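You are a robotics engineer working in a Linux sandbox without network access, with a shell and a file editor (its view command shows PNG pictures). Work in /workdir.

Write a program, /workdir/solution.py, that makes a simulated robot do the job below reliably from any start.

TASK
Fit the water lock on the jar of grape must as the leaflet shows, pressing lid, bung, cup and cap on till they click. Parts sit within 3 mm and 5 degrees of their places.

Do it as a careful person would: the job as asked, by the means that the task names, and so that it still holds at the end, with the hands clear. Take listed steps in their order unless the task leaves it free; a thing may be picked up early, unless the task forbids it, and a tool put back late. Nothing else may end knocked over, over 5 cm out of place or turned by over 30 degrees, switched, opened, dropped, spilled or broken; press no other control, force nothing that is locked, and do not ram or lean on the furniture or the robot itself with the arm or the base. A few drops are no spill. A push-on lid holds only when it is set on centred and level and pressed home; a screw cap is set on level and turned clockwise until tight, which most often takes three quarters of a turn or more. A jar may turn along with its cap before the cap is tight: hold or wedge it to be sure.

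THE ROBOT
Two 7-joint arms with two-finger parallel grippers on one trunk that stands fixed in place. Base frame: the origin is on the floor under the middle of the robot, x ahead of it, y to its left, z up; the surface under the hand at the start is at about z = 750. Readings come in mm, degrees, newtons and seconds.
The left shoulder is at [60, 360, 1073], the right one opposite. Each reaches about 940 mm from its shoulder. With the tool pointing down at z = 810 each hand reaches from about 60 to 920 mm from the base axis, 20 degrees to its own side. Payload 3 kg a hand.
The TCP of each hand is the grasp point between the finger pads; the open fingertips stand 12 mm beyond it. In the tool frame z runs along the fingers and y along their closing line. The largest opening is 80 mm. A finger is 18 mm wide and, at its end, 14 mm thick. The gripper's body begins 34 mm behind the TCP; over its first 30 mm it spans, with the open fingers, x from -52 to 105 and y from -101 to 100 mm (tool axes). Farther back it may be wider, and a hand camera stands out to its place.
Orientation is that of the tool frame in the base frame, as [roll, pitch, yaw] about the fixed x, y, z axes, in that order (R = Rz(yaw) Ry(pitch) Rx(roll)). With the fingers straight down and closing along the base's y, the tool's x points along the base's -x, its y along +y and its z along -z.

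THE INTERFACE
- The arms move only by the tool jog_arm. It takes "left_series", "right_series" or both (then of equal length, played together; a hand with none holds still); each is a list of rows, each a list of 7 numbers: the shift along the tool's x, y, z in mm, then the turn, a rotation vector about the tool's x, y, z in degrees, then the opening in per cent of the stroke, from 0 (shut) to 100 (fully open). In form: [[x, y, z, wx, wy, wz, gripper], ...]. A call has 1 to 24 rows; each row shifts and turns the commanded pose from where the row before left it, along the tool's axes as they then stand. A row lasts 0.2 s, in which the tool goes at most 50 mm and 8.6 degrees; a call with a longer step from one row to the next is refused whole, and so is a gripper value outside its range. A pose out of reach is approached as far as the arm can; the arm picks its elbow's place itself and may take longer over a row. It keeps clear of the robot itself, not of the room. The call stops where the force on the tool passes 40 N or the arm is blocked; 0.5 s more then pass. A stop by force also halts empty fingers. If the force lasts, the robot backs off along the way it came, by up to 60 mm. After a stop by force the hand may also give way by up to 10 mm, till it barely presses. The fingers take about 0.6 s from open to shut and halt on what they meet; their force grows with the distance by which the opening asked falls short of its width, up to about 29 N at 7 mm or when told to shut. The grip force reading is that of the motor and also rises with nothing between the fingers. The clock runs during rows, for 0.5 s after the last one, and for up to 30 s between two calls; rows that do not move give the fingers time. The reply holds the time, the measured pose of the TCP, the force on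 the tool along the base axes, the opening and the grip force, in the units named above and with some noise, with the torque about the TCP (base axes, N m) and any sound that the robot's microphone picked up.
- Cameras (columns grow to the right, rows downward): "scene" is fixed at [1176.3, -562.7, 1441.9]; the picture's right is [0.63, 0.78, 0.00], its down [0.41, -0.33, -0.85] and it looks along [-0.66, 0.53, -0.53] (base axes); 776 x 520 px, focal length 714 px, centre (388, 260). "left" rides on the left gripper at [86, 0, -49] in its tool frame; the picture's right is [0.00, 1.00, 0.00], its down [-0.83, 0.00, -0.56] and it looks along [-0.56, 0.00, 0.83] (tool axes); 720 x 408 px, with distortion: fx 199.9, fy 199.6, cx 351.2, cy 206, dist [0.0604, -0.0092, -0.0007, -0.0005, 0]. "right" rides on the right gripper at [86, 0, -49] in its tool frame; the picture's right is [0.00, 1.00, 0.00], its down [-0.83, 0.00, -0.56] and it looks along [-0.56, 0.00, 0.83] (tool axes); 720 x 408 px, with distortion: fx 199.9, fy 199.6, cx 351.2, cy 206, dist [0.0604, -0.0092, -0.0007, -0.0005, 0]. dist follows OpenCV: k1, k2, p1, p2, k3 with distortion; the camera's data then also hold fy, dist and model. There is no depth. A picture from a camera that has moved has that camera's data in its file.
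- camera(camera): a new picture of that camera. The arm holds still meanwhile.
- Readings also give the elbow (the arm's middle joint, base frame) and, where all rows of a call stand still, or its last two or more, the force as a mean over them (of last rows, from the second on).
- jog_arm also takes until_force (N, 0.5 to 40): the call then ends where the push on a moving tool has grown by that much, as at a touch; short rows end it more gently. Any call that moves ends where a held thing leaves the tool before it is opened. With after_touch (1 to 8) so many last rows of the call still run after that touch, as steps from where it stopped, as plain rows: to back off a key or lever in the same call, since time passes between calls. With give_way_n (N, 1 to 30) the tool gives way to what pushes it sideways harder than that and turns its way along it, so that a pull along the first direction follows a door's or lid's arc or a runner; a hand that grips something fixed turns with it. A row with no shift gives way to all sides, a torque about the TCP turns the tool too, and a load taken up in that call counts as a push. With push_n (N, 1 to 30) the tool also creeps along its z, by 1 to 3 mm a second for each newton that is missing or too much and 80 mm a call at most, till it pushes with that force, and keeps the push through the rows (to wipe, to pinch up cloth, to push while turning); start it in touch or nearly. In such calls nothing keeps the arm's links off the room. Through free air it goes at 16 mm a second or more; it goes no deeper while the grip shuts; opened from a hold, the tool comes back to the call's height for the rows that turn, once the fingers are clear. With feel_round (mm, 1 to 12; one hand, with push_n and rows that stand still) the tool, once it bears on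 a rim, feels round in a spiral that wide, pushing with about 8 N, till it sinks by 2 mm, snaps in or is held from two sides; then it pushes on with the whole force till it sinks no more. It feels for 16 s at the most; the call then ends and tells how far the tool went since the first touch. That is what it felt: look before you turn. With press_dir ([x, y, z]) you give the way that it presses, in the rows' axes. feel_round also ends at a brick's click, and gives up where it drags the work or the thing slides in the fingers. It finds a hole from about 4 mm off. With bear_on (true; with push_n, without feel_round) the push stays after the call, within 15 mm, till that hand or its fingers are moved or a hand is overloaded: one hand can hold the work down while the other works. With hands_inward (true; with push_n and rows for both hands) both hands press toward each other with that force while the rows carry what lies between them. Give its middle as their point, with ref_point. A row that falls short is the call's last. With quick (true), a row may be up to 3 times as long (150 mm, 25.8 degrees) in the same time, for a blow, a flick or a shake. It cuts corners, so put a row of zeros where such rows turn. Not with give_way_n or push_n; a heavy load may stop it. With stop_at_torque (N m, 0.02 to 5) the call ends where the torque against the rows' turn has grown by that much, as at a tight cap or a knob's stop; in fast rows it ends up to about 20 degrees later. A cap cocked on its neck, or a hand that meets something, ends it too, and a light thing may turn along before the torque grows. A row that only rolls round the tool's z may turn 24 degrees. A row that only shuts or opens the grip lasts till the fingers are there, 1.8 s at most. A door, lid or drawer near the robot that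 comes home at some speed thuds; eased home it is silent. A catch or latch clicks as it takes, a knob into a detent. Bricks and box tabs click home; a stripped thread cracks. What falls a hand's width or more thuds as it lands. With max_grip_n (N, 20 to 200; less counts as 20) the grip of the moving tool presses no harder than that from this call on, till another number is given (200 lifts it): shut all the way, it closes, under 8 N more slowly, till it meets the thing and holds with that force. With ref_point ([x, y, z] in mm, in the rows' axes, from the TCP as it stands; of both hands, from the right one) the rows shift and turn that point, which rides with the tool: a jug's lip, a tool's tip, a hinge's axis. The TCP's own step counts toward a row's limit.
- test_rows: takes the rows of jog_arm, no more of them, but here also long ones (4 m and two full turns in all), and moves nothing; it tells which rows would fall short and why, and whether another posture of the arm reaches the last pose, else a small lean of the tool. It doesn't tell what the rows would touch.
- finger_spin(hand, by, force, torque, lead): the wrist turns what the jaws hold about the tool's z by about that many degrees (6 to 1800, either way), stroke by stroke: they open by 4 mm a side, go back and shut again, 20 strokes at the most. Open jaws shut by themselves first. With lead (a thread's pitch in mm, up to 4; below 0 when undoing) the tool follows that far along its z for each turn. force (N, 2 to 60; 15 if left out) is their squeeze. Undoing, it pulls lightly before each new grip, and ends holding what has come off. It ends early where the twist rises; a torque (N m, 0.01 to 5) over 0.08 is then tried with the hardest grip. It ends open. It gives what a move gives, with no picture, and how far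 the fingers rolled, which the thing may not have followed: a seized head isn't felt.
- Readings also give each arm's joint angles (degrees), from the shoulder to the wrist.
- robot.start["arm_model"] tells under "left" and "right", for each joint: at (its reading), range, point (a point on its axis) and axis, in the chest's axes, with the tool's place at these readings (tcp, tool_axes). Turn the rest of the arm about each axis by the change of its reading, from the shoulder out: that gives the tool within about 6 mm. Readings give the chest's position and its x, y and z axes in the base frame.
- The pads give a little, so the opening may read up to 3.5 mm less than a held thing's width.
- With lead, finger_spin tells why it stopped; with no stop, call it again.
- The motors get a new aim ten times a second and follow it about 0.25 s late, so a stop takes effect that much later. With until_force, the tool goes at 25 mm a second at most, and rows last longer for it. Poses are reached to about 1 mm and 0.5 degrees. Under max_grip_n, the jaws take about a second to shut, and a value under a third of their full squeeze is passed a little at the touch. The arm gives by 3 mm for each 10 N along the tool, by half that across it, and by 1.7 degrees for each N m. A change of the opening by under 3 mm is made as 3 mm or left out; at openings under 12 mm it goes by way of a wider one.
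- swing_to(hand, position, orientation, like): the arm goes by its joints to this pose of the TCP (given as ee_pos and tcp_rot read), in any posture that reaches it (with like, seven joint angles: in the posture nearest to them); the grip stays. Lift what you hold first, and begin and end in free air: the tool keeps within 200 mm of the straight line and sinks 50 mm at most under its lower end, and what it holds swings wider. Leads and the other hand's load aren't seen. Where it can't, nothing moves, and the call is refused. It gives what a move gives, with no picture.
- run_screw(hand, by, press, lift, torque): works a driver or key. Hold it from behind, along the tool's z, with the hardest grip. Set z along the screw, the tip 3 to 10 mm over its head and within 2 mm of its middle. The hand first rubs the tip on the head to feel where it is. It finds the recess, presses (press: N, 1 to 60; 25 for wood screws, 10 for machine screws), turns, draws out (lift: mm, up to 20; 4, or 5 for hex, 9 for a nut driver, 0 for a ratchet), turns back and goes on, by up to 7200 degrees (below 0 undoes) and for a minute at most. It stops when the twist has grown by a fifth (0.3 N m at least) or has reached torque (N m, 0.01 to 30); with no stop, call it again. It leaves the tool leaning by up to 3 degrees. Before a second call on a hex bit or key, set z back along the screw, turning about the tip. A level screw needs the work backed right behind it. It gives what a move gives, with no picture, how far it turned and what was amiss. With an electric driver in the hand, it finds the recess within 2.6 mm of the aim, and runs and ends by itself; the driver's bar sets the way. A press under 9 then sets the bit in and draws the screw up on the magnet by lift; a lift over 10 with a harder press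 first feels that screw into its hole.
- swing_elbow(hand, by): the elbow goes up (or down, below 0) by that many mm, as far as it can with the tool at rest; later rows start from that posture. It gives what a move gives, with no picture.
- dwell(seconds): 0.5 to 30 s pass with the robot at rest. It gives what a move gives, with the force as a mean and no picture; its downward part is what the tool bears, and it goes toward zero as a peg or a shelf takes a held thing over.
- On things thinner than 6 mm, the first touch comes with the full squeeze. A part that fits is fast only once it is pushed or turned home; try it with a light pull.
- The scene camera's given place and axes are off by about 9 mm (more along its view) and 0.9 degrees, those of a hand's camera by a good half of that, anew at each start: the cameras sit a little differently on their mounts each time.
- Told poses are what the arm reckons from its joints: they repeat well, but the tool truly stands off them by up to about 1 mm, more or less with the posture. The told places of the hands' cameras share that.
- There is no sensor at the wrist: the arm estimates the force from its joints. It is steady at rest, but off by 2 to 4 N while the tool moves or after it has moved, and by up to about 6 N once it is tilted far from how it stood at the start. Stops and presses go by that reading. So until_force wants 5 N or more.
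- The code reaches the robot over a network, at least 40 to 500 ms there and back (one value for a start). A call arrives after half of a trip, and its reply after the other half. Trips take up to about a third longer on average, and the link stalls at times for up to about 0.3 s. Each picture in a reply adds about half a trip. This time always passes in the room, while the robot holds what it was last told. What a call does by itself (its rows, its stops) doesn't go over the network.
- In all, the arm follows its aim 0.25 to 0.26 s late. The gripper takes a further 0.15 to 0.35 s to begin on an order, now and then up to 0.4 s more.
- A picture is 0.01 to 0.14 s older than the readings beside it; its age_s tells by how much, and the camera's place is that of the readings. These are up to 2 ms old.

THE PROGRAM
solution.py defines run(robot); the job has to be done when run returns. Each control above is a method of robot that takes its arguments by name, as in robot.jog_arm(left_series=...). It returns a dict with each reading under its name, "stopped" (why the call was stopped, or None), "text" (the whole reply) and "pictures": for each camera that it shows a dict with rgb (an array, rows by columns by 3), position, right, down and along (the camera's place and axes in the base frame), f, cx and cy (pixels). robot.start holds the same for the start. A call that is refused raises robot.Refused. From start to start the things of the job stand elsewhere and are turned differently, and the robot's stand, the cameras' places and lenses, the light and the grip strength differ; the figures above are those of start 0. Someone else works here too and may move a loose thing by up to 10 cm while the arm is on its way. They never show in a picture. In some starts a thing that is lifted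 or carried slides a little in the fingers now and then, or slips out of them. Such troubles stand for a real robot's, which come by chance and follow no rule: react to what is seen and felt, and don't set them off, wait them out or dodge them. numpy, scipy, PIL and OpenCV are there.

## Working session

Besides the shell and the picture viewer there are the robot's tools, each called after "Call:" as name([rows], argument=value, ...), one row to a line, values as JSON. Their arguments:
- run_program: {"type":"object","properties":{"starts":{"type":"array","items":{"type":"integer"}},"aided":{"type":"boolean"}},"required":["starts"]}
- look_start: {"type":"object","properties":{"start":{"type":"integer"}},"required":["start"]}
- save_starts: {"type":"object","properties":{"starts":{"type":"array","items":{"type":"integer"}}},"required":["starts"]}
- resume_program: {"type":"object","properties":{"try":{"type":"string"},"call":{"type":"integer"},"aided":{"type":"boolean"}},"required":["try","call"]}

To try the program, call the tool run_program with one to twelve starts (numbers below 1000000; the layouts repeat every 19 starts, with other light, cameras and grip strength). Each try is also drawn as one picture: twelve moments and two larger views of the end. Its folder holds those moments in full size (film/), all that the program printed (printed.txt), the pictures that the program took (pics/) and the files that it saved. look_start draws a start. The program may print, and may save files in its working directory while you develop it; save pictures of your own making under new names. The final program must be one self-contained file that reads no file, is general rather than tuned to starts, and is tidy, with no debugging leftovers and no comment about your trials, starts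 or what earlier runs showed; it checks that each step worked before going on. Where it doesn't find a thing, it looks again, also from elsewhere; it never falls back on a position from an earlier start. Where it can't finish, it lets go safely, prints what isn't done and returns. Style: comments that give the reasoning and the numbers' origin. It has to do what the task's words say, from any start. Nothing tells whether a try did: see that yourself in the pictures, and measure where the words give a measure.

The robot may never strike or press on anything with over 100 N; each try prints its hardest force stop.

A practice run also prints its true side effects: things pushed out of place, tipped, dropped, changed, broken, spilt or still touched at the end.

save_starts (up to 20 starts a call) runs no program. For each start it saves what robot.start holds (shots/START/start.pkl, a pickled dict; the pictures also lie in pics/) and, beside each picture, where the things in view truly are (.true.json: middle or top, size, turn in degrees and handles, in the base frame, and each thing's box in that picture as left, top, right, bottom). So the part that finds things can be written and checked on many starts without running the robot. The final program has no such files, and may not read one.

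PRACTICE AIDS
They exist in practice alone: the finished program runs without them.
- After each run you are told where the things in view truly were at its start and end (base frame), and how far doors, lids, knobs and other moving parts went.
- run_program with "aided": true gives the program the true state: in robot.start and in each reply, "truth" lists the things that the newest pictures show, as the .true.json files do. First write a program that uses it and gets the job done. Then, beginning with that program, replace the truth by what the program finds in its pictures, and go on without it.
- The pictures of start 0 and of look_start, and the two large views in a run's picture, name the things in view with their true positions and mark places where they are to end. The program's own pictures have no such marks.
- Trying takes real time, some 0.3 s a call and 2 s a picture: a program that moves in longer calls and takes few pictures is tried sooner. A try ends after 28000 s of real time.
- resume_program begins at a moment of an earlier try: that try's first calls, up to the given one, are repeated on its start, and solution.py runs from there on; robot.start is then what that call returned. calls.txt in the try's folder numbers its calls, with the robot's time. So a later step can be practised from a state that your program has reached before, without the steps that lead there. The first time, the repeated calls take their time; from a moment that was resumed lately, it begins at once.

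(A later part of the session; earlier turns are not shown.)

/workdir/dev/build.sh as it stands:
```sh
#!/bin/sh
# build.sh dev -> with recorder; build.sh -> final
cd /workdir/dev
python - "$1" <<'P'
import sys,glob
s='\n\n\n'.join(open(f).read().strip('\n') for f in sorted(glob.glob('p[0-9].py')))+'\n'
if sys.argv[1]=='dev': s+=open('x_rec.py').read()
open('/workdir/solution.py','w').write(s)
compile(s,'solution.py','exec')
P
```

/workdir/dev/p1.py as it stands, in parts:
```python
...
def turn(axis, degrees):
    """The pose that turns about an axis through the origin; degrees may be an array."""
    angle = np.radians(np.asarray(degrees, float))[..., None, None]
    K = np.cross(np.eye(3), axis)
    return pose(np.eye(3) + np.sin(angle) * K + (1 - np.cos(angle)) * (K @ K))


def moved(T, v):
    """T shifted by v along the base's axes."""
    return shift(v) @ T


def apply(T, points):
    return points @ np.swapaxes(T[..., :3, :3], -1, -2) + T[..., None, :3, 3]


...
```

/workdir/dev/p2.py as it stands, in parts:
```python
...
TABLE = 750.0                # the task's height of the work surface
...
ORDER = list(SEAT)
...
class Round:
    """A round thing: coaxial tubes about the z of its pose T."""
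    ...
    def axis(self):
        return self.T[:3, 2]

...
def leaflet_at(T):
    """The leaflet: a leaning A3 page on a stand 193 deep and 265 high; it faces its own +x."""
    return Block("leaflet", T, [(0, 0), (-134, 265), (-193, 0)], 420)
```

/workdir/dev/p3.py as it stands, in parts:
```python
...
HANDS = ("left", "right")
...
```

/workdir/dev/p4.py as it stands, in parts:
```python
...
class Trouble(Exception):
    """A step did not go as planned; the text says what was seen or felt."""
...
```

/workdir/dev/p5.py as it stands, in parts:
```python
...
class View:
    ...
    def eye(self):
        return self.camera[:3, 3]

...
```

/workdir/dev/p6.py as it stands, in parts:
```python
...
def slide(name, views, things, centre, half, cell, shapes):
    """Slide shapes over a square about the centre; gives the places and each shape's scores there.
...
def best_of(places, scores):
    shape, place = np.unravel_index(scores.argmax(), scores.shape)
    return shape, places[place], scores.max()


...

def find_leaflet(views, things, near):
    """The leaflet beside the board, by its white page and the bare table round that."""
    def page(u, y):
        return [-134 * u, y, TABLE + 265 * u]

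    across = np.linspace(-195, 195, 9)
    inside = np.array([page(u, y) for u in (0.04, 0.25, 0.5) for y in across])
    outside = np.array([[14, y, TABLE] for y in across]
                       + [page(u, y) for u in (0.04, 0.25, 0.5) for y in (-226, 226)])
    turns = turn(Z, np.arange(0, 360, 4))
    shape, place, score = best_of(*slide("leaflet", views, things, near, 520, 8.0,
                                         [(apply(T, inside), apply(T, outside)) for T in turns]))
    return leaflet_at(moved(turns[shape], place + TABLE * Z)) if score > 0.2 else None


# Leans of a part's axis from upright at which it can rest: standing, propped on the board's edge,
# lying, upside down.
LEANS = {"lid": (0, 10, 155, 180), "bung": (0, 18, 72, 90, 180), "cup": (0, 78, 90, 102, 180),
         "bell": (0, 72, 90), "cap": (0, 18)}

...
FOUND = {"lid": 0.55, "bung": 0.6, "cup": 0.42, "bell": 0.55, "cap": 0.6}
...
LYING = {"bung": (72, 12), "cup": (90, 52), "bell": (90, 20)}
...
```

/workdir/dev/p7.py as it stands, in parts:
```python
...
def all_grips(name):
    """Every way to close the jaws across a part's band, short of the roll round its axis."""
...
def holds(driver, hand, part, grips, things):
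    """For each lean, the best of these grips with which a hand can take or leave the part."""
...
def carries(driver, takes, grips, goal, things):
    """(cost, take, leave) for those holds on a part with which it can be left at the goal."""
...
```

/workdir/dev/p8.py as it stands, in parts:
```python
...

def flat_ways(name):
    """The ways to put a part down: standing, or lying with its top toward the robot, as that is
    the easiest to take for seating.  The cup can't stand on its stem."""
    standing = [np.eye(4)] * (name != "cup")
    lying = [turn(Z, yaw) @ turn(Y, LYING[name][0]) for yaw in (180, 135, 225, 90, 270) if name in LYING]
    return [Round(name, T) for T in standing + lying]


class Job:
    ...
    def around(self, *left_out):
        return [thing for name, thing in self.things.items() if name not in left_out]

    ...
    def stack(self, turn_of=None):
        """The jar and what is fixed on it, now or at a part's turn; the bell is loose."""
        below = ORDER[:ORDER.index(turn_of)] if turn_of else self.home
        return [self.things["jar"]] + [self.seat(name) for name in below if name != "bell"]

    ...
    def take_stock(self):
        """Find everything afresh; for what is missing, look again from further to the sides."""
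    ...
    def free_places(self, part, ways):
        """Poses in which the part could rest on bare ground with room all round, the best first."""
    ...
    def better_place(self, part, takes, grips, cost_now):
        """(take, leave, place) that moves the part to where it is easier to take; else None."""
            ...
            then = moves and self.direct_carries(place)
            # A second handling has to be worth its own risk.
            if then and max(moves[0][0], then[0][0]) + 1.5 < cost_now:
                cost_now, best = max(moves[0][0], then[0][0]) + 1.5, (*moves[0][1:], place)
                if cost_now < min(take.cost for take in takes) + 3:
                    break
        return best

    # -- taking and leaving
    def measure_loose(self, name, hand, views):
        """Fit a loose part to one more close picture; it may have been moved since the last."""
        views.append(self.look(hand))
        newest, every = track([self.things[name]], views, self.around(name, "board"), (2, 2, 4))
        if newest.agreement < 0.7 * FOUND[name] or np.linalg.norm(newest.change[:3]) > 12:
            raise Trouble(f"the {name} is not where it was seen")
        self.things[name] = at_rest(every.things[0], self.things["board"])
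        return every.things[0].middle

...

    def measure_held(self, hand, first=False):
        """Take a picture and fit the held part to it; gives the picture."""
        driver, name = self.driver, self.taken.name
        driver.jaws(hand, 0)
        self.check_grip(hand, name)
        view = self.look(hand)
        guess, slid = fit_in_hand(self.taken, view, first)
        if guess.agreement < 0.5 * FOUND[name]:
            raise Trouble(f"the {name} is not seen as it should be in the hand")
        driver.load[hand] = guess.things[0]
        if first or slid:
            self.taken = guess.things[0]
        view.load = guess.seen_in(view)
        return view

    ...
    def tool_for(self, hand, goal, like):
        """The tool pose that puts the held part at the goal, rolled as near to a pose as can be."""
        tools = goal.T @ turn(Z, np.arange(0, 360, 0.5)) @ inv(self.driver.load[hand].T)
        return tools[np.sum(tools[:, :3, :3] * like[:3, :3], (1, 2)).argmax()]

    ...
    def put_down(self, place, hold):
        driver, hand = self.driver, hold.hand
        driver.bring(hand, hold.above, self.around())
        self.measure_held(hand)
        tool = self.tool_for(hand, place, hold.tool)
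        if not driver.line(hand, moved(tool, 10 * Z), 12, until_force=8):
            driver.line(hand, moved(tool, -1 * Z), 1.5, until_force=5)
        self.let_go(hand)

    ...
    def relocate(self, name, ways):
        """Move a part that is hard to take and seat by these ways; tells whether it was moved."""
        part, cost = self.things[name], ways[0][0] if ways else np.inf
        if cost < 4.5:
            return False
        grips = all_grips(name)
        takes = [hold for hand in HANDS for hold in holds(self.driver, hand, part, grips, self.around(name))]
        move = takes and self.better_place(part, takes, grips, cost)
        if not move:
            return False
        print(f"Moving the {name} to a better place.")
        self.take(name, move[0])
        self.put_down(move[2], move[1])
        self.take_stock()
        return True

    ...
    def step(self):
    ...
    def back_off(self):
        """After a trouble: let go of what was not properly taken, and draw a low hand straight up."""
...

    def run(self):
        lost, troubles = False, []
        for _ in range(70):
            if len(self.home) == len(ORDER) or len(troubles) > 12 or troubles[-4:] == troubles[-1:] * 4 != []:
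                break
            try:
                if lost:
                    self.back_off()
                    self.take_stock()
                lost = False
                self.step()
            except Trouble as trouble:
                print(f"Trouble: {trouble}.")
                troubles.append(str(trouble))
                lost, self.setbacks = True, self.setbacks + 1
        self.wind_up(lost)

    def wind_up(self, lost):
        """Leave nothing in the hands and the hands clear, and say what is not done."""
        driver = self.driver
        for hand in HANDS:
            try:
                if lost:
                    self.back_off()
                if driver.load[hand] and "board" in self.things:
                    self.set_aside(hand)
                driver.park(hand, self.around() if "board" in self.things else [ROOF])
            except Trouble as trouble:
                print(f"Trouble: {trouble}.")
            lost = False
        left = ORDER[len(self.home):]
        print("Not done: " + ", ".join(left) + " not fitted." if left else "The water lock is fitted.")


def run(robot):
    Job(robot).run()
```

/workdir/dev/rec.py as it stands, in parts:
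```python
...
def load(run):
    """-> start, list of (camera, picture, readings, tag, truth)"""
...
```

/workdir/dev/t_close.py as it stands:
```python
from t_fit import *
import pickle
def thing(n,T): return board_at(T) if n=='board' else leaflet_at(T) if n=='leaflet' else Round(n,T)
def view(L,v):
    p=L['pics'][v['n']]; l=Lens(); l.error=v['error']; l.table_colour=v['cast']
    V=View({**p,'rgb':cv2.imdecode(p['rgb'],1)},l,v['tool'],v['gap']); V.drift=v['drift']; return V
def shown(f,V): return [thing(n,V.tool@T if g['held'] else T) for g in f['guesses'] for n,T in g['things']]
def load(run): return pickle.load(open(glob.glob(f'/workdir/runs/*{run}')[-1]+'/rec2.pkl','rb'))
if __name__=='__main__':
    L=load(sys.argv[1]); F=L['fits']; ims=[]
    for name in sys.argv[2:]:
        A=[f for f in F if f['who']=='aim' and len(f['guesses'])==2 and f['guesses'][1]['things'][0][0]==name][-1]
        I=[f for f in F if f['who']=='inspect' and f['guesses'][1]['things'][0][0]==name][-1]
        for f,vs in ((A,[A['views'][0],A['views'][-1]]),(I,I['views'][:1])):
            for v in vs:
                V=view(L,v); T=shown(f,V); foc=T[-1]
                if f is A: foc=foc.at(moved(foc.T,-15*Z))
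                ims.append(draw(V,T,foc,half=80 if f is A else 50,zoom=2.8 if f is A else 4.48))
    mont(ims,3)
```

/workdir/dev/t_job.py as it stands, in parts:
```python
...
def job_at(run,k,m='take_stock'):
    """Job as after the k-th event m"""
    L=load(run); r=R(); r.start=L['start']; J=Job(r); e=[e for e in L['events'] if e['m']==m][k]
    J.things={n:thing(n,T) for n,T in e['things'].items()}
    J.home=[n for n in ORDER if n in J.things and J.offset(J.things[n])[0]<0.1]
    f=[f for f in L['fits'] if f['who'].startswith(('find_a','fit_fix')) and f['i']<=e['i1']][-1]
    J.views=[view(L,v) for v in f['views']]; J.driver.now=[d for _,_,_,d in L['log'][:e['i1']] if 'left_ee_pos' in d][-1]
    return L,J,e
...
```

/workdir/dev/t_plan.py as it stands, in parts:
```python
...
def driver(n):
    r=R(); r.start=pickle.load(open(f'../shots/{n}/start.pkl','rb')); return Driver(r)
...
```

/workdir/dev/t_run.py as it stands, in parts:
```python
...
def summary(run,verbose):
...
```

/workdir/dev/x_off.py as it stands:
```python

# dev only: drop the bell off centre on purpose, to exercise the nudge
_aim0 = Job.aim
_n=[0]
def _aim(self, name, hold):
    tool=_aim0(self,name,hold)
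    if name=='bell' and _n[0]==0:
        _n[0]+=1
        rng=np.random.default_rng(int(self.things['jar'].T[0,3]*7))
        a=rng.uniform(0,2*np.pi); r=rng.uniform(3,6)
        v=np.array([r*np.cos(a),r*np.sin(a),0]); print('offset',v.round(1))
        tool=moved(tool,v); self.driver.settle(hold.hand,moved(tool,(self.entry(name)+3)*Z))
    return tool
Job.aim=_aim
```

```bash
cd /workdir/dev; python - <<'E'
s=open('p6.py').read()
a=s.index('def find_leaflet'); b=s.index('# Leans of a part')
s=s[:a]+'''def find_leaflet(views, things, near):
    """The leaflet, by its white page.  The floor and the robot's stand are as colourless, but only
    the leaflet has bare table at both its ends."""
    def page(u, y):
        return [-134 * u, y, TABLE + 265 * u]

    across, ends = np.linspace(-195, 195, 9), (-226, 226)
    inside = np.array([page(u, y) for u in (0.04, 0.25, 0.5) for y in across])
    outside = np.array([[14, y, TABLE] for y in across] + [page(u, y) for u in (0.04, 0.25, 0.5) for y in ends])
    beside = np.array([[x, y, TABLE] for x in (15, 0, -15, -30) for y in ends])
    turns = turn(Z, np.arange(0, 360, 4))
    (places, paper), (_, table) = (
        slide(name, views, things, near, 520, 8.0, [(apply(T, yes), apply(T, no)) for T in turns])
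        for name, yes, no in (("leaflet", inside, outside), ("table", beside, inside)))
    shape, place, score = best_of(places, paper + table / 2)
    return leaflet_at(moved(turns[shape], place + TABLE * Z)) if score > 0.5 else None


'''+s[b:]
open('p6.py','w').write(s)

s=open('p8.py').read()
s=s.replace('''def flat_ways(name):
    """The ways to put a part down: standing, or lying with its top toward the robot, as that is
    the easiest to take for seating.  The cup can't stand on its stem."""
    standing = [np.eye(4)] * (name != "cup")
    lying = [turn(Z, yaw) @ turn(Y, LYING[name][0]) for yaw in (180, 135, 225, 90, 270) if name in LYING]
    return [Round(name, T) for T in standing + lying]
''','''def leaning_ways(name, lean):
    """A part at a lean with its top toward the robot, as that is the easiest to take for seating."""
    return [Round(name, turn(Z, yaw) @ turn(Y, lean)) for yaw in (180, 135, 225, 90, 270)]


def flat_ways(name):
    """The ways to put a part down: standing or lying.  The cup can't stand on its stem."""
    standing = [] if name == "cup" else [Round(name, np.eye(4))]
    return standing + (leaning_ways(name, LYING[name][0]) if name in LYING else [])
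''')
s=s.replace('''    # -- taking and leaving
''','''    def way_to_topple(self, part, takes, grips):
        """The same for a part that stands on its head.  So near the table the hand can't turn it
        right over; it is leant past its balance, which lies at about 120 degrees, and let go."""
        if part.name in LYING and part.axis[2] < -0.9:
            for place in self.free_places(part, leaning_ways(part.name, 108)):
                for _, take, leave in carries(self.driver, takes, grips, place, self.around(part.name)):
                    return take, leave, place
        return None

    # -- taking and leaving
''')
s=s.replace('''        move = takes and self.better_place(part, takes, grips, cost)
''','''        move = takes and (self.better_place(part, takes, grips, cost) or self.way_to_topple(part, takes, grips))
''')
s=s.replace('''    def measure_held(self, hand, first=False):''','''    def measure_held(self, hand, first=False, least=0.5):''')
s=s.replace('''        if guess.agreement < 0.5 * FOUND[name]:
            raise Trouble(f"the {name} is not seen as it should be in the hand")''','''        if guess.agreement < least * FOUND[name]:
            raise Trouble(f"the {name} is not seen as it should be in the hand")''')
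s=s.replace('''        self.measure_held(hand)
        tool = self.tool_for(hand, place, hold.tool)
''','''        self.measure_held(hand, least=0)         # however it is held, the touch tells when it is down
        tool = self.tool_for(hand, place, hold.tool)
''')
a=s.index('    def run(self):'); b=s.index('    def wind_up')
s=s[:a]+'''    def run(self):
        lost, troubles = False, []
        for _ in range(70):
            try:
                if lost:
                    self.back_off()
                    # A part that is still in the hand gets one more try before all is looked at afresh.
                    if self.setbacks > 1 or not any(self.driver.load.values()):
                        self.take_stock()
                lost = False
                self.step()
            except Trouble as trouble:
                print(f"Trouble: {trouble}.")
                troubles.append(str(trouble))
                lost, self.setbacks = True, self.setbacks + 1
            hopeless = len(troubles) > 12 or (len(troubles) > 3 and len(set(troubles[-4:])) == 1)
            if hopeless or self.home == ORDER:
                break
        self.wind_up(lost)

'''+s[b:]
open('p8.py','w').write(s)
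E
cat > t_top.py <<'E'
from t_job import *
L,J,e=job_at('016_start74',1); name=J.next; part=J.things[name]
grips=all_grips(name); takes=[h for hand in HANDS for h in holds(J.driver,hand,part,grips,J.around(name))]
m=J.way_to_topple(part,takes,grips); print(m[0].cost,m[0].lean,m[1].cost,m[2].middle,m[2].axis)
l=find_leaflet(J.views,J.stack(),J.things['jar'].middle); print(l.T.round(1))
E
python t_top.py; ./build.sh dev
```

```text
3.6442156400541257 130.0 0.06342488296730445 [580.71286893 150.31517186 778.1851817 ] [-9.51056516e-01  1.16470832e-16 -3.09016994e-01]
[[ -1.   -0.    0.  840.7]
 [  0.   -1.    0.  191.3]
 [  0.    0.    1.  750. ]
 [  0.    0.    0.    1. ]]
```

Call:
run_program(starts=[100,101,102,103,104,105,106,107,108,109,110,111], aided=true)

```text
start 100: the program ran to its end; ended at 507 s after 399 calls; force stops 0; side effects: none; picture: runs/018_start100/film.png
truly, at the start (base frame, mm): water lock bell middle [678.0, -121.0, 778.0], turned -70.0 degrees; collared lid middle [682.0, -244.0, 772.0], turned 126.0 degrees; rubber bung middle [643.0, 16.0, 771.0], turned 89.0 degrees; water lock cup middle [512.0, 140.0, 779.0], turned 117.0 degrees; vented cap middle [699.0, 84.0, 765.0], turned -23.0 degrees; jar of grape must middle [570.0, -75.0, 840.0], turned 90.0 degrees; water lock leaflet middle [323.0, -365.0, 883.0], turned 86.0 degrees; wine board middle [590.0, -75.0, 768.0], turned 90.0 degrees
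truly, at the end (base frame, mm): water lock bell middle [570.0, -76.0, 979.0], turned -70.0 degrees; collared lid middle [570.0, -76.0, 928.0], turned 125.0 degrees; rubber bung middle [570.0, -76.0, 941.0], turned 136.0 degrees; water lock cup middle [570.0, -76.0, 969.0], turned -40.0 degrees; vented cap middle [570.0, -76.0, 1006.0], turned 25.0 degrees; water lock leaflet middle [323.0, -365.0, 883.0], turned 86.0 degrees
Moving the cup to a better place.
The lid is fitted.
Trouble: the bung is not where it was seen.
The bung is fitted.
The cup is fitted.
The bell is fitted.
The cap is fitted.
The water lock is fitted.

start 101: the program ran to its end; ended at 473 s after 368 calls; force stops 0; side effects: none; picture: runs/018_start101/film.png
truly, at the start (base frame, mm): water lock bell middle [715.0, -70.0, 778.0], turned 81.0 degrees; collared lid middle [731.0, -187.0, 771.0], turned 135.0 degrees; rubber bung middle [621.0, -217.0, 771.0], turned 39.0 degrees; water lock cup middle [478.0, 186.0, 779.0], turned -144.0 degrees; vented cap middle [726.0, 13.0, 764.0], turned -166.0 degrees; water lock leaflet middle [338.0, -359.0, 883.0], turned 92.0 degrees; jar of grape must middle [570.0, -25.0, 840.0], turned 90.0 degrees; wine board middle [590.0, -25.0, 768.0], turned 90.0 degrees
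truly, at the end (base frame, mm): water lock bell middle [571.0, -24.0, 978.0], turned 126.0 degrees; collared lid middle [571.0, -25.0, 928.0], turned -155.0 degrees; rubber bung middle [571.0, -25.0, 941.0], turned 127.0 degrees; water lock cup middle [571.0, -25.0, 969.0], turned -2.0 degrees; vented cap middle [571.0, -25.0, 1006.0], turned -154.0 degrees; water lock leaflet middle [338.0, -359.0, 883.0], turned 92.0 degrees
Moving the cup to a better place.
The lid is fitted.
The bung is fitted.
The cup is fitted.
The bell is fitted.
The cap is fitted.
The water lock is fitted.

start 102: the program ran to its end; ended at 785 s after 522 calls; force stops 0; side effects: none; picture: runs/018_start102/film.png
truly, at the start (base frame, mm): water lock bell middle [510.0, 167.0, 761.0], turned -88.0 degrees; collared lid middle [707.0, 107.0, 772.0], turned -152.0 degrees; rubber bung middle [559.0, 9.0, 771.0], turned -43.0 degrees; water lock cup middle [779.0, -117.0, 779.0], turned -22.0 degrees; vented cap middle [624.0, -133.0, 765.0], turned 157.0 degrees; jar of grape must middle [680.0, -25.0, 840.0], turned -90.0 degrees; wine board middle [660.0, -25.0, 768.0], turned -90.0 degrees; water lock leaflet middle [911.0, 249.0, 883.0], turned -89.0 degrees
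truly, at the end (base frame, mm): water lock bell middle [680.0, -24.0, 979.0], turned 162.0 degrees; collared lid middle [681.0, -25.0, 928.0], turned 149.0 degrees; rubber bung middle [681.0, -25.0, 941.0], turned 58.0 degrees; water lock cup middle [681.0, -25.0, 969.0], turned -94.0 degrees; vented cap middle [681.0, -25.0, 1006.0], turned -128.0 degrees
Moving the cup to a better place.
The lid is fitted.
The bung is fitted.
The cup is fitted.
Trouble: the bell met something on its way into the cup.
Trouble: the bell met something on its way into the cup.
Trouble: the bell was put down to be taken afresh.
The bell is fitted.
The cap is fitted.
The water lock is fitted.

start 103: the program ran to its end; ended at 400 s after 322 calls; force stops 0; side effects: none; picture: runs/018_start103/film.png
truly, at the start (base frame, mm): water lock bell middle [715.0, -200.0, 778.0], turned 178.0 degrees; collared lid middle [563.0, -284.0, 772.0], turned -81.0 degrees; rubber bung middle [635.0, 38.0, 771.0], turned 103.0 degrees; water lock cup middle [517.0, 87.0, 779.0], turned -77.0 degrees; vented cap middle [679.0, -29.0, 765.0], turned -111.0 degrees; water lock leaflet middle [319.0, -369.0, 883.0], turned 92.0 degrees; jar of grape must middle [570.0, -75.0, 840.0], turned 90.0 degrees; wine board middle [590.0, -75.0, 768.0], turned 90.0 degrees
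truly, at the end (base frame, mm): water lock bell middle [571.0, -76.0, 978.0], turned -30.0 degrees; collared lid middle [571.0, -76.0, 928.0], turned -169.0 degrees; rubber bung middle [571.0, -76.0, 941.0], turned -150.0 degrees; water lock cup middle [571.0, -76.0, 969.0], turned 59.0 degrees; vented cap middle [571.0, -76.0, 1006.0], turned -40.0 degrees; water lock leaflet middle [319.0, -369.0, 883.0], turned 92.0 degrees
The lid is fitted.
The bung is fitted.
The cup is fitted.
The bell is fitted.
The cap is fitted.
The water lock is fitted.

start 104: the program did not end by itself; ended at 324 s after 232 calls; force stops 0; side effects: lock cup on the floor; picture: runs/018_start104/film.png
truly, at the start (base frame, mm): water lock bell middle [533.0, 112.0, 778.0], turned 51.0 degrees; collared lid middle [678.0, 160.0, 772.0], turned -85.0 degrees; rubber bung middle [609.0, -167.0, 771.0], turned -22.0 degrees; water lock cup middle [759.0, -168.0, 779.0], turned -175.0 degrees; vented cap middle [523.0, -122.0, 763.0], turned -142.0 degrees; water lock leaflet middle [934.0, 276.0, 883.0], turned -93.0 degrees; jar of grape must middle [680.0, -25.0, 840.0], turned -90.0 degrees; wine board middle [660.0, -25.0, 768.0], turned -90.0 degrees
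truly, at the end (base frame, mm): water lock bell middle [533.0, 112.0, 778.0], turned 51.0 degrees; collared lid middle [680.0, -25.0, 928.0], turned -176.0 degrees; rubber bung middle [680.0, -25.0, 941.0], turned -44.0 degrees; vented cap middle [523.0, -122.0, 763.0], turned -142.0 degrees; jar of grape must middle [680.0, -25.0, 840.0], turned -91.0 degrees; water lock leaflet middle [934.0, 276.0, 883.0], turned -93.0 degrees; wine board middle [660.0, -25.0, 768.0], turned -90.0 degrees
The lid is fitted.
The bung is fitted.
Trouble: a swing of the right arm stopped: stopped (right hand): the held thing left the tool; the commanded pose is now the measured one.

start 105: the program ran to its end; ended at 402 s after 313 calls; force stops 0; side effects: none; picture: runs/018_start105/film.png
truly, at the start (base frame, mm): water lock bell middle [715.0, 169.0, 761.0], turned 177.0 degrees; collared lid middle [559.0, -276.0, 772.0], turned 141.0 degrees; rubber bung middle [663.0, -145.0, 771.0], turned 161.0 degrees; water lock cup middle [567.0, 162.0, 773.0], turned 125.0 degrees; vented cap middle [630.0, 95.0, 765.0], turned 90.0 degrees; water lock leaflet middle [306.0, -342.0, 883.0], turned 90.0 degrees; jar of grape must middle [570.0, -75.0, 840.0], turned 90.0 degrees; wine board middle [590.0, -75.0, 768.0], turned 90.0 degrees
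truly, at the end (base frame, mm): water lock bell middle [570.0, -74.0, 979.0], turned -123.0 degrees; collared lid middle [570.0, -75.0, 928.0], turned 97.0 degrees; rubber bung middle [570.0, -75.0, 941.0], turned 62.0 degrees; water lock cup middle [570.0, -75.0, 969.0], turned 42.0 degrees; vented cap middle [570.0, -75.0, 1006.0], turned -180.0 degrees; water lock leaflet middle [306.0, -342.0, 883.0], turned 90.0 degrees
The lid is fitted.
The bung is fitted.
The cup is fitted.
The bell is fitted.
The cap is fitted.
The water lock is fitted.

start 106: the program ran to its end; ended at 501 s after 374 calls; force stops 0; side effects: none; picture: runs/018_start106/film.png
truly, at the start (base frame, mm): water lock bell middle [735.0, 68.0, 778.0], turned -177.0 degrees; collared lid middle [731.0, 158.0, 772.0], turned 177.0 degrees; rubber bung middle [648.0, 56.0, 771.0], turned -78.0 degrees; water lock cup middle [774.0, -190.0, 779.0], turned 45.0 degrees; vented cap middle [647.0, -116.0, 765.0], turned 12.0 degrees; jar of grape must middle [780.0, -25.0, 840.0], turned -90.0 degrees; wine board middle [760.0, -25.0, 768.0], turned -90.0 degrees
truly, at the end (base frame, mm): water lock bell middle [780.0, -26.0, 978.0], turned -134.0 degrees; collared lid middle [781.0, -25.0, 928.0], turned 162.0 degrees; rubber bung middle [781.0, -25.0, 941.0], turned -77.0 degrees; water lock cup middle [781.0, -25.0, 969.0], turned 141.0 degrees; vented cap middle [781.0, -25.0, 1006.0], turned 69.0 degrees
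Moving the cup to a better place.
The lid is fitted.
The bung is fitted.
The cup is fitted.
The bell is fitted.
The cap is fitted.
The water lock is fitted.

start 107: the program ran to its end; ended at 445 s after 357 calls; force stops 0; side effects: none; picture: runs/018_start107/film.png
truly, at the start (base frame, mm): water lock bell middle [708.0, -60.0, 778.0], turned 66.0 degrees; collared lid middle [553.0, -209.0, 772.0], turned 78.0 degrees; rubber bung middle [689.0, -135.0, 771.0], turned -53.0 degrees; water lock cup middle [485.0, 114.0, 779.0], turned -178.0 degrees; vented cap middle [707.0, 114.0, 765.0], turned 63.0 degrees; water lock leaflet middle [329.0, -274.0, 883.0], turned 87.0 degrees; jar of grape must middle [570.0, -25.0, 840.0], turned 90.0 degrees; wine board middle [590.0, -25.0, 768.0], turned 90.0 degrees
truly, at the end (base frame, mm): water lock bell middle [571.0, -26.0, 978.0], turned 109.0 degrees; collared lid middle [571.0, -25.0, 928.0], turned 63.0 degrees; rubber bung middle [571.0, -25.0, 941.0], turned 165.0 degrees; water lock cup middle [571.0, -25.0, 969.0], turned 107.0 degrees; vented cap middle [571.0, -25.0, 1006.0], turned -27.0 degrees; water lock leaflet middle [329.0, -274.0, 883.0], turned 87.0 degrees
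Moving the cup to a better place.
Trouble: the fingers met something on their way to the cup.
The lid is fitted.
The bung is fitted.
The cup is fitted.
The bell is fitted.
The cap is fitted.
The water lock is fitted.

start 108: the program ran to its end; ended at 448 s after 307 calls; force stops 0; side effects: none; picture: runs/018_start108/film.png
truly, at the start (base frame, mm): water lock bell middle [531.0, 54.0, 778.0], turned 102.0 degrees; collared lid middle [704.0, 184.0, 772.0], turned -116.0 degrees; rubber bung middle [514.0, -47.0, 765.0], turned 107.0 degrees; water lock cup middle [765.0, -158.0, 779.0], turned -151.0 degrees; vented cap middle [639.0, -152.0, 765.0], turned -89.0 degrees; jar of grape must middle [680.0, -25.0, 840.0], turned -90.0 degrees; wine board middle [660.0, -25.0, 768.0], turned -90.0 degrees
truly, at the end (base frame, mm): water lock bell middle [680.0, -26.0, 979.0], turned 43.0 degrees; collared lid middle [680.0, -25.0, 928.0], turned -148.0 degrees; rubber bung middle [680.0, -25.0, 941.0], turned -75.0 degrees; water lock cup middle [680.0, -25.0, 969.0], turned -50.0 degrees; vented cap middle [680.0, -25.0, 1006.0], turned -123.0 degrees
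The lid is fitted.
The bung is fitted.
The cup is fitted.
The bell is fitted.
The cap is fitted.
The water lock is fitted.

start 109: the program ran to its end; ended at 2087 s after 1363 calls; force stops 0; side effects: lock cup is still touched; picture: runs/018_start109/film.png
truly, at the start (base frame, mm): water lock bell middle [626.0, 108.0, 778.0], turned -88.0 degrees; collared lid middle [551.0, -245.0, 771.0], turned -93.0 degrees; rubber bung middle [547.0, -155.0, 771.0], turned 29.0 degrees; water lock cup middle [462.0, 164.0, 779.0], turned -85.0 degrees; vented cap middle [671.0, -38.0, 765.0], turned 108.0 degrees; jar of grape must middle [570.0, -25.0, 840.0], turned 90.0 degrees; water lock leaflet middle [324.0, -361.0, 883.0], turned 91.0 degrees; wine board middle [590.0, -25.0, 768.0], turned 90.0 degrees
truly, at the end (base frame, mm): water lock bell middle [626.0, 108.0, 778.0], turned -88.0 degrees; collared lid middle [571.0, -25.0, 928.0], turned 29.0 degrees; rubber bung middle [571.0, -25.0, 941.0], turned 28.0 degrees; water lock cup middle [171.0, 309.0, 758.0], turned 0.0 degrees; vented cap middle [671.0, -38.0, 765.0], turned 108.0 degrees; water lock leaflet middle [324.0, -361.0, 883.0], turned 91.0 degrees
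The lid is fitted.
The bung is fitted.
Trouble: a swing of the left arm stopped: stopped (left hand): the held thing left the tool; the commanded pose is now the measured one.
Trouble: swing_to was refused: it found no way there; nothing moved.
Trouble: the cup is not where it was seen.
Trouble: the cup is not where it was seen.
Moving the cup to a better place.
Trouble: swing_to was refused: it found no way there; nothing moved.
Trouble: swing_to was refused: it found no way there; nothing moved.
Trouble: the cup is not where it was seen.
Trouble: the cup is not where it was seen.
Trouble: the cup is not where it was seen.
Trouble: swing_to was refused: it found no way there; nothing moved.
Trouble: swing_to was refused: it found no way there; nothing moved.
Trouble: the cup is not where it was seen.
Trouble: swing_to was refused: it found no way there; nothing moved.
Not done: cup, bell, cap not fitted.

start 110: the program ran to its end; ended at 581 s after 463 calls; force stops 0; side effects: none; picture: runs/018_start110/film.png
truly, at the start (base frame, mm): water lock bell middle [689.0, 88.0, 778.0], turned 29.0 degrees; collared lid middle [583.0, -221.0, 772.0], turned 151.0 degrees; rubber bung middle [719.0, -210.0, 771.0], turned 5.0 degrees; water lock cup middle [606.0, 292.0, 771.0], turned -113.0 degrees; vented cap middle [659.0, 151.0, 765.0], turned 71.0 degrees; water lock leaflet middle [382.0, -298.0, 883.0], turned 94.0 degrees; jar of grape must middle [620.0, -25.0, 840.0], turned 90.0 degrees; wine board middle [640.0, -25.0, 768.0], turned 90.0 degrees
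truly, at the end (base frame, mm): water lock bell middle [620.0, -25.0, 978.0], turned 22.0 degrees; collared lid middle [621.0, -25.0, 928.0], turned 92.0 degrees; rubber bung middle [621.0, -25.0, 941.0], turned 44.0 degrees; water lock cup middle [621.0, -25.0, 969.0], turned -26.0 degrees; vented cap middle [621.0, -25.0, 1006.0], turned 101.0 degrees; water lock leaflet middle [382.0, -298.0, 883.0], turned 94.0 degrees
The lid is fitted.
The bung is fitted.
The cup is fitted.
Trouble: the bell is not where it was seen.
Trouble: the bell did not come up with the hand.
Trouble: the bell was put down to be taken afresh.
The bell is fitted.
The cap is fitted.
The water lock is fitted.

start 111: the program ran to its end; ended at 450 s after 361 calls; force stops 0; side effects: none; picture: runs/018_start111/film.png
truly, at the start (base frame, mm): water lock bell middle [744.0, 84.0, 761.0], turned 104.0 degrees; collared lid middle [587.0, -333.0, 772.0], turned 3.0 degrees; rubber bung middle [661.0, -234.0, 771.0], turned -134.0 degrees; water lock cup middle [530.0, 114.0, 773.0], turned 125.0 degrees; vented cap middle [643.0, 89.0, 764.0], turned -48.0 degrees; jar of grape must middle [570.0, -125.0, 840.0], turned 90.0 degrees; water lock leaflet middle [335.0, -456.0, 883.0], turned 89.0 degrees; wine board middle [590.0, -125.0, 768.0], turned 90.0 degrees
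truly, at the end (base frame, mm): water lock bell middle [571.0, -126.0, 978.0], turned -105.0 degrees; collared lid middle [570.0, -125.0, 928.0], turned -57.0 degrees; rubber bung middle [570.0, -125.0, 941.0], turned 87.0 degrees; water lock cup middle [570.0, -125.0, 969.0], turned 44.0 degrees; vented cap middle [570.0, -125.0, 1006.0], turned -171.0 degrees; water lock leaflet middle [335.0, -456.0, 883.0], turned 89.0 degrees
Moving the bell to a better place.
The lid is fitted.
The bung is fitted.
The cup is fitted.
The bell is fitted.
The cap is fitted.
The water lock is fitted.
```

```bash
cd /workdir/dev; ls ../runs/018_start104; python - <<'E'
import glob,os,subprocess
from t_run import *
for run in sorted(glob.glob('/workdir/runs/018*')):
    if os.path.exists(run+'/rec2.pkl') and run[-3:] in('102','107','110'): summary(run,False)
E
tail -5 ../runs/018_start104/printed.txt; tail -22 ../runs/018_start104/calls.txt
```

```text
calls.txt
film
film.png
pics
printed.txt
solution.py
018_start102 layout 7 OK [0.0, 0.0, 0.0, 1.4, 0.0] take_stock 
   cup r c0.5 l-130 put_down take_stock 
   lid l c0.1 l0 t[0 1 9]F16[0 1 2] snap aim(stack[ 0.3 -0.5]) insp[-0.2  0.3  0.5]t1 
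   bung r c0.2 l0 t[0 0 11]F16[-1 -1 1]16[0 -1 1]24[0 0 -1] snap aim(stack[0.4 0.4]) insp[ 0.8  0.3 -0.5]t1 
   cup r c1.3 l40 t[0 0 25]F16[0 -3 -2]16[0 -3 -3]24[0 -4 -4] snap aim(stack[ 0.2 -0.1])  SLID[6.9 2.8] insp[-0.2 -2.5  0.4]t3 
   bell r c1.7 l50 held[ 0.8  1.3 -0.7]t5  !!the bell met something on its way into the cup aim(stack[ 0.6 -0.5]) held[ 1.8  1.8 -1.4]t-13 SLID[3.9 1.1] held[ 1.7  1.9 -1.5]t-15 held[ 1.7  1.5 -1.2]t-15 back_off  !!the bell met something on its way into the cup aim(stack[ 0.5 -0.3]) held[ 1.8  1.6 -1.2]t-15 held[ 2.3  1.7 -1.7]t-15 held[ 2.1  1.7 -1.4]t-15 back_off take_stock put_down held[ 2.9  1.9 -1.4]t16 back_off take_stock 
   bell r c3.2 l40 aim(stack[ 0.6 -0.2]) held[ 0.7  1.9 -2.5]t0 insp[ 0.9  1.4 -0.6]t0 true[0. 2.] nudge insp[-0.   1.1 -0.7]t0 true[-1.  1.] 
   cap r c0.0 l0 t[0 0 10]F16[-1 -1 0] snap aim(stack[0.  0.9]) insp[ 0.2  0.2 -0.3]t1
018_start107 layout 12 OK [0.0, 0.0, 0.0, 1.4, 0.0] take_stock 
   cup l c1.5 l80 !!the fingers met something on their way to the cup back_off take_stock 
   lid r c0.1 l0 t[0 0 3]16[0 0 2] snap aim(stack[-0.5  0.7]) insp[-0.2 -0.4  0.4]t1 
   bung r c0.4 l0 t[0 0 1]16[1 1 1]24[1 1 0] snap aim(stack[-0.9  0.4]) insp[ 0.9 -0.2 -0.1]t2 
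   cup l c4.0 l80 t[0 0 24]F16[-1 1 1]16[-1 1 1]24[-1 0 0] snap aim(stack[0.9 1.2]) insp[-1.5 -0.5  0.8]t1 
   bell r c1.0 l30 aim(stack[ 1.1 -1. ])  SLID[3.2 2.5] held[ 0.1  1.4 -0.8]t-6 held[ 0.4  1.9 -0.4]t-7 insp[ 3.5  1.  -1. ]t0 true[3. 0.] nudge insp[ 0.3  0.1 -0.3]t0 true[ 0. -1.] 
   cap l c0.2 l0 t[0 0 2]16[0 -1 1] snap aim(stack[-0. -0.]) insp[0.5 0.1 0.5]t1
018_start110 layout 15 OK [0.0, 0.0, 0.0, 1.4, 0.0] take_stock 
   lid r c0.1 l0 t[0 0 4]16[0 0 2] snap aim(stack[0.8 0.6]) insp[-0.2 -0.3  0.7]t1 
   bung r c0.2 l0 t[0 0 13]F16[-2 0 2]16[-1 1 1]24[-1 1 0] snap aim(stack[1.1 0.1])  SLID[3.  1.7] insp[ 0.2  0.5 -0.2]t1 
   cup l c4.0 l60 held[-5.   0.2  1.3]t0 t[0 0 29]F16[-4 -3 3] snap aim(stack[1.6 0.9]) held[-5.2  0.1  1.4]t0 held[-4.8 -0.2  1.4]t0 held[-5.6  0.2  1.4]t0 insp[-0.1 -0.8  0.1]t1 
   bell l c0.5 l0 !!the bell is not where it was seen back_off take_stock 
   bell l c0.3 l0 !!the bell did not come up with the hand back_off take_stock 
   bell l c0.6 l10 put_down back_off take_stock 
   bell l c0.6 l10 aim(stack[ 0.2 -0.3]) insp[ 1.7 -0.1 -1. ]t0 true[1. 0.] nudge insp[-0.7  0.4 -0.8]t0 true[-1.  1.] 
   cap l c0.0 l0 t[0 0 1]16[0 -1 0]24[0 -1 0] snap, pop snap aim(stack[ 0.3 -0.3]) insp[ 0.3 -0.2 -0.2]t1
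The lid is fitted.
The bung is fitted.
Trouble: a swing of the right arm stopped: stopped (right hand): the held thing left the tool; the commanded pose is now the measured one.
211 295.3 s camera
212 297.8 s swing_to
213 298.6 s jog_arm
214 299.4 s jog_arm
215 299.6 s camera
216 302.1 s swing_to
217 304.5 s swing_to
218 306.9 s swing_to
219 309.3 s swing_to
220 310.9 s jog_arm
221 311.8 s jog_arm
222 311.9 s camera
223 315.0 s swing_to
224 315.9 s jog_arm
225 316.7 s jog_arm
226 316.8 s camera
227 319.1 s swing_to
228 321.3 s swing_to
229 322.4 s swing_to
230 323.2 s jog_arm
231 324.0 s jog_arm
232 324.1 s camera
```

View /workdir/runs/018_start104/film.png

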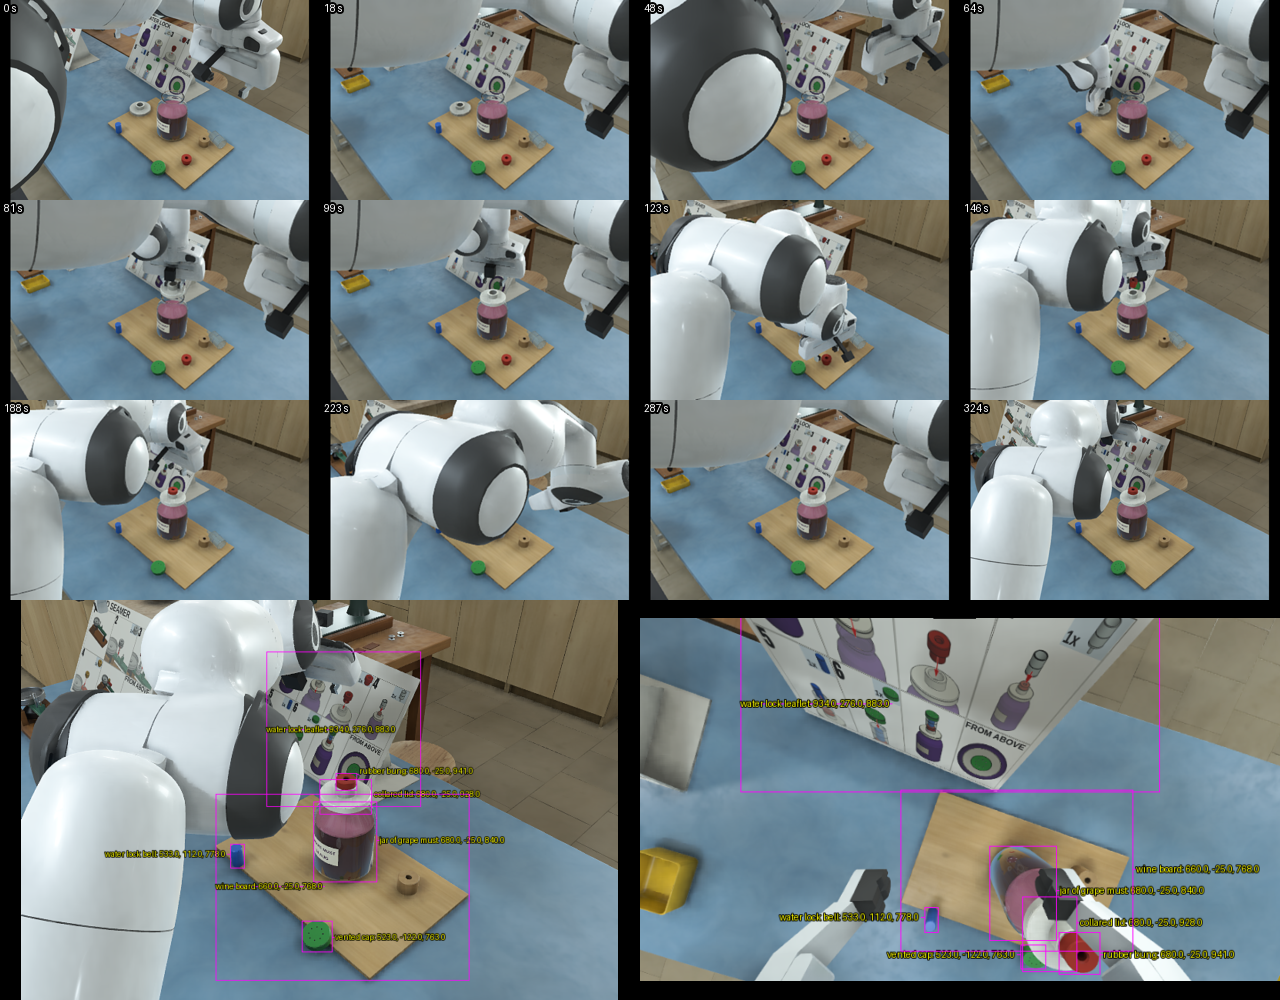

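View /workdir/runs/018_start109/film.png

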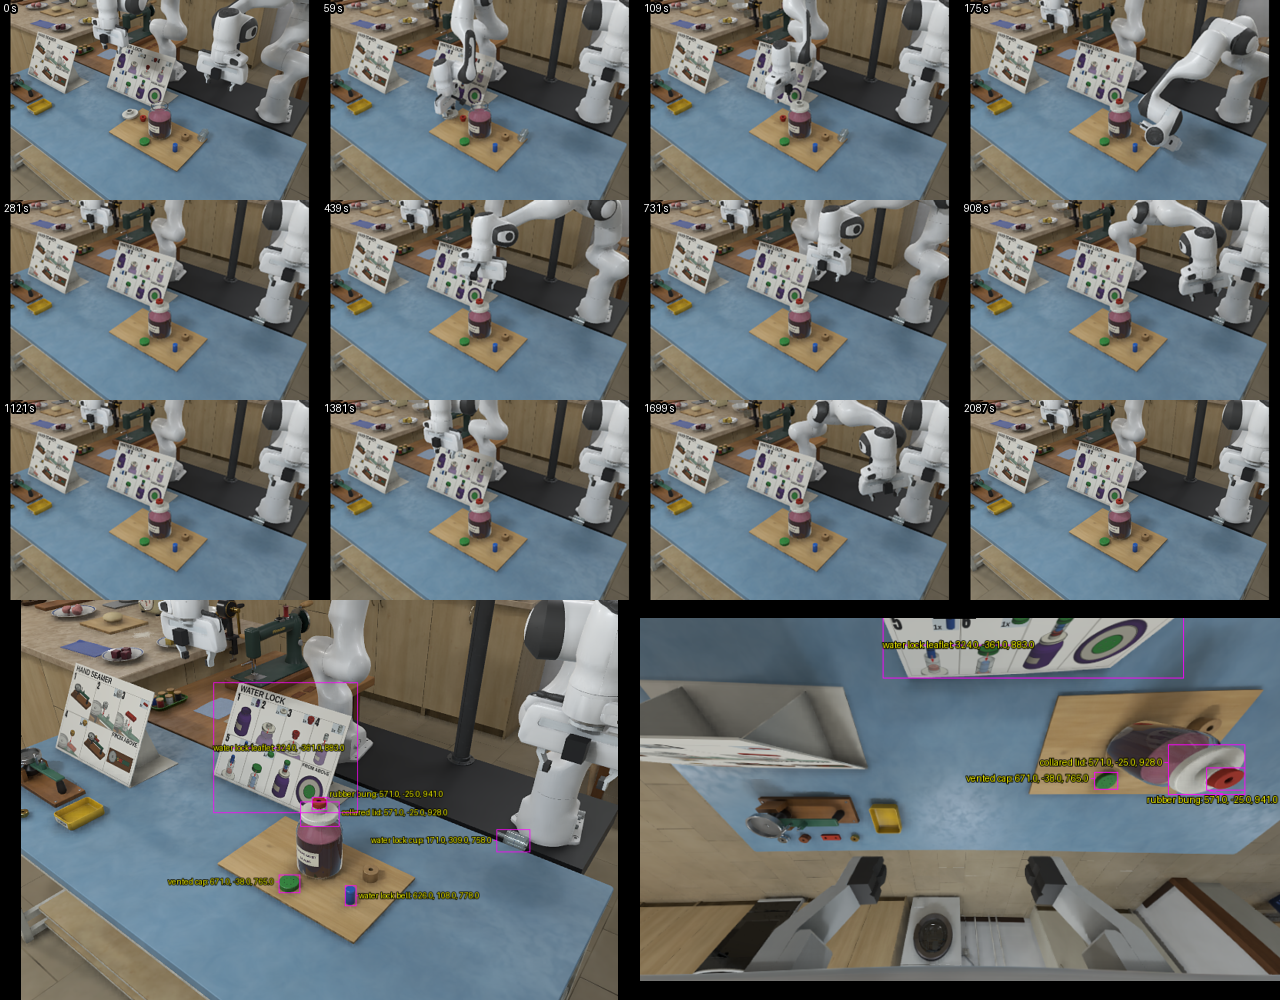

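```bash
dmesg 2>/dev/null | tail -8; free -m; cd /workdir/dev; sed -n 150,200p ../runs/018_start104/calls.txt | tr '\n' ';'; ls ../runs/018_start104/pics | tail -4; cat > t_slip.py <<'E'
from t_close import *
for run in sorted(glob.glob('/workdir/runs/01[4-9]*')+glob.glob('/workdir/runs/0[2-9]*')):
    if not glob.glob(run+'/rec2.pkl'): continue
    L=pickle.load(open(run+'/rec2.pkl','rb')); log=L['log']
    for i,(n,kw,_,d) in enumerate(log):
        if 'left the tool' in (d.get('stopped') or ''):
            h=kw.get('hand') or [k[:-7] for k in kw if k.endswith('_series')][0]
            tk=[e for e in L['events'] if e['m']=='take' and e['i0']<=i][-1]; name=tk['args'][0]
            shut=[j for j in range(tk['i0'],i+1) if log[j][0]=='jog_arm' and log[j][1].get(h+'_series',[[1]*7])[0][6]==0][0]
            prev=[x[3] for x in log[:i] if 'left_ee_pos' in x[3]][-1]
            after=[e for e in L['events'] if e['m']=='take_stock' and e['i0']>i][0]['truth'][name]
            print(run[-11:],name,'lean',tk['args'][1][2],n,'dt grip',round(d['time_s']-log[shut][3]['time_s'],1),'call dur',round(d['time_s']-prev['time_s'],1),'from',np.round(prev[h+'_ee_pos']),'at',np.round(d[h+'_ee_pos']),'goal',np.round(kw.get('position',0)),'grip z',round(log[shut][3][h+'_ee_pos'][2]),'rest',after['centre'],after['tilt'])
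E
python t_slip.py
```

```text
               total        used        free      shared  buff/cache   available
Mem:            3984         335        3317          13         556        3649
Swap:              0           0           0
150 207.7 s jog_arm;151 208.5 s jog_arm;152 209.4 s jog_arm;153 210.2 s jog_arm;154 210.3 s camera;155 212.2 s jog_arm;156 213.1 s jog_arm;157 216.1 s jog_arm;158 216.9 s jog_arm;159 217.7 s jog_arm;160 217.8 s camera;161 219.9 s swing_to;162 222.9 s jog_arm;163 224.7 s swing_to;164 226.6 s swing_to;165 228.8 s swing_to;166 230.2 s swing_to;167 231.8 s jog_arm;168 232.6 s jog_arm;169 232.7 s camera;170 235.7 s swing_to;171 236.6 s jog_arm;172 237.5 s jog_arm;173 237.6 s camera;174 240.2 s swing_to;175 241.0 s jog_arm;176 241.8 s jog_arm;177 241.9 s camera;178 244.2 s swing_to;179 246.4 s swing_to;180 247.8 s swing_to;181 249.9 s swing_to;182 252.0 s jog_arm;183 252.9 s jog_arm;184 253.0 s camera;185 256.0 s swing_to;186 256.8 s jog_arm;187 257.6 s jog_arm;188 257.8 s camera;189 260.3 s swing_to;190 261.1 s jog_arm;191 262.0 s jog_arm;192 262.1 s camera;193 271.8 s swing_to;194 274.5 s swing_to;195 275.4 s jog_arm;196 276.2 s jog_arm;197 276.3 s camera;198 279.1 s swing_to;199 279.9 s jog_arm;200 280.7 s jog_arm;260_right.json
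260_right.png
267_right.json
267_right.png
016_start74 bung lean 30 swing_to dt grip 11.3 call dur 1.8 from [468. 127. 958.] at [531.  82. 972.] goal [596.  19. 992.] grip z 772 rest [500.0, 103.0, 763.0] 180
016_start75 cup lean -120 jog_arm dt grip 3.2 call dur 2.2 from [ 841. -208.  773.] at [ 841. -208.  811.] goal 0 grip z 773 rest [841.0, -205.0, 771.0] 90
017_start92 bell lean 50 swing_to dt grip 41.5 call dur 2.8 from [ 571. -305. 1131.] at [ 507. -472. 1180.] goal [ 507. -472. 1179.] grip z 767 rest [494.0, -477.0, 762.0] 90
18_start109 cup lean 40 swing_to dt grip 7.8 call dur 2.3 from [499. 171. 836.] at [530. 133. 884.] goal [561.  74. 967.] grip z 782 rest [171.0, 312.0, 758.0] 90
18_start110 bell lean 0 jog_arm dt grip 3.8 call dur 3.0 from [739. 136. 802.] at [739. 136. 858.] goal 0 grip z 802 rest [739.0, 135.0, 778.0] 0
```

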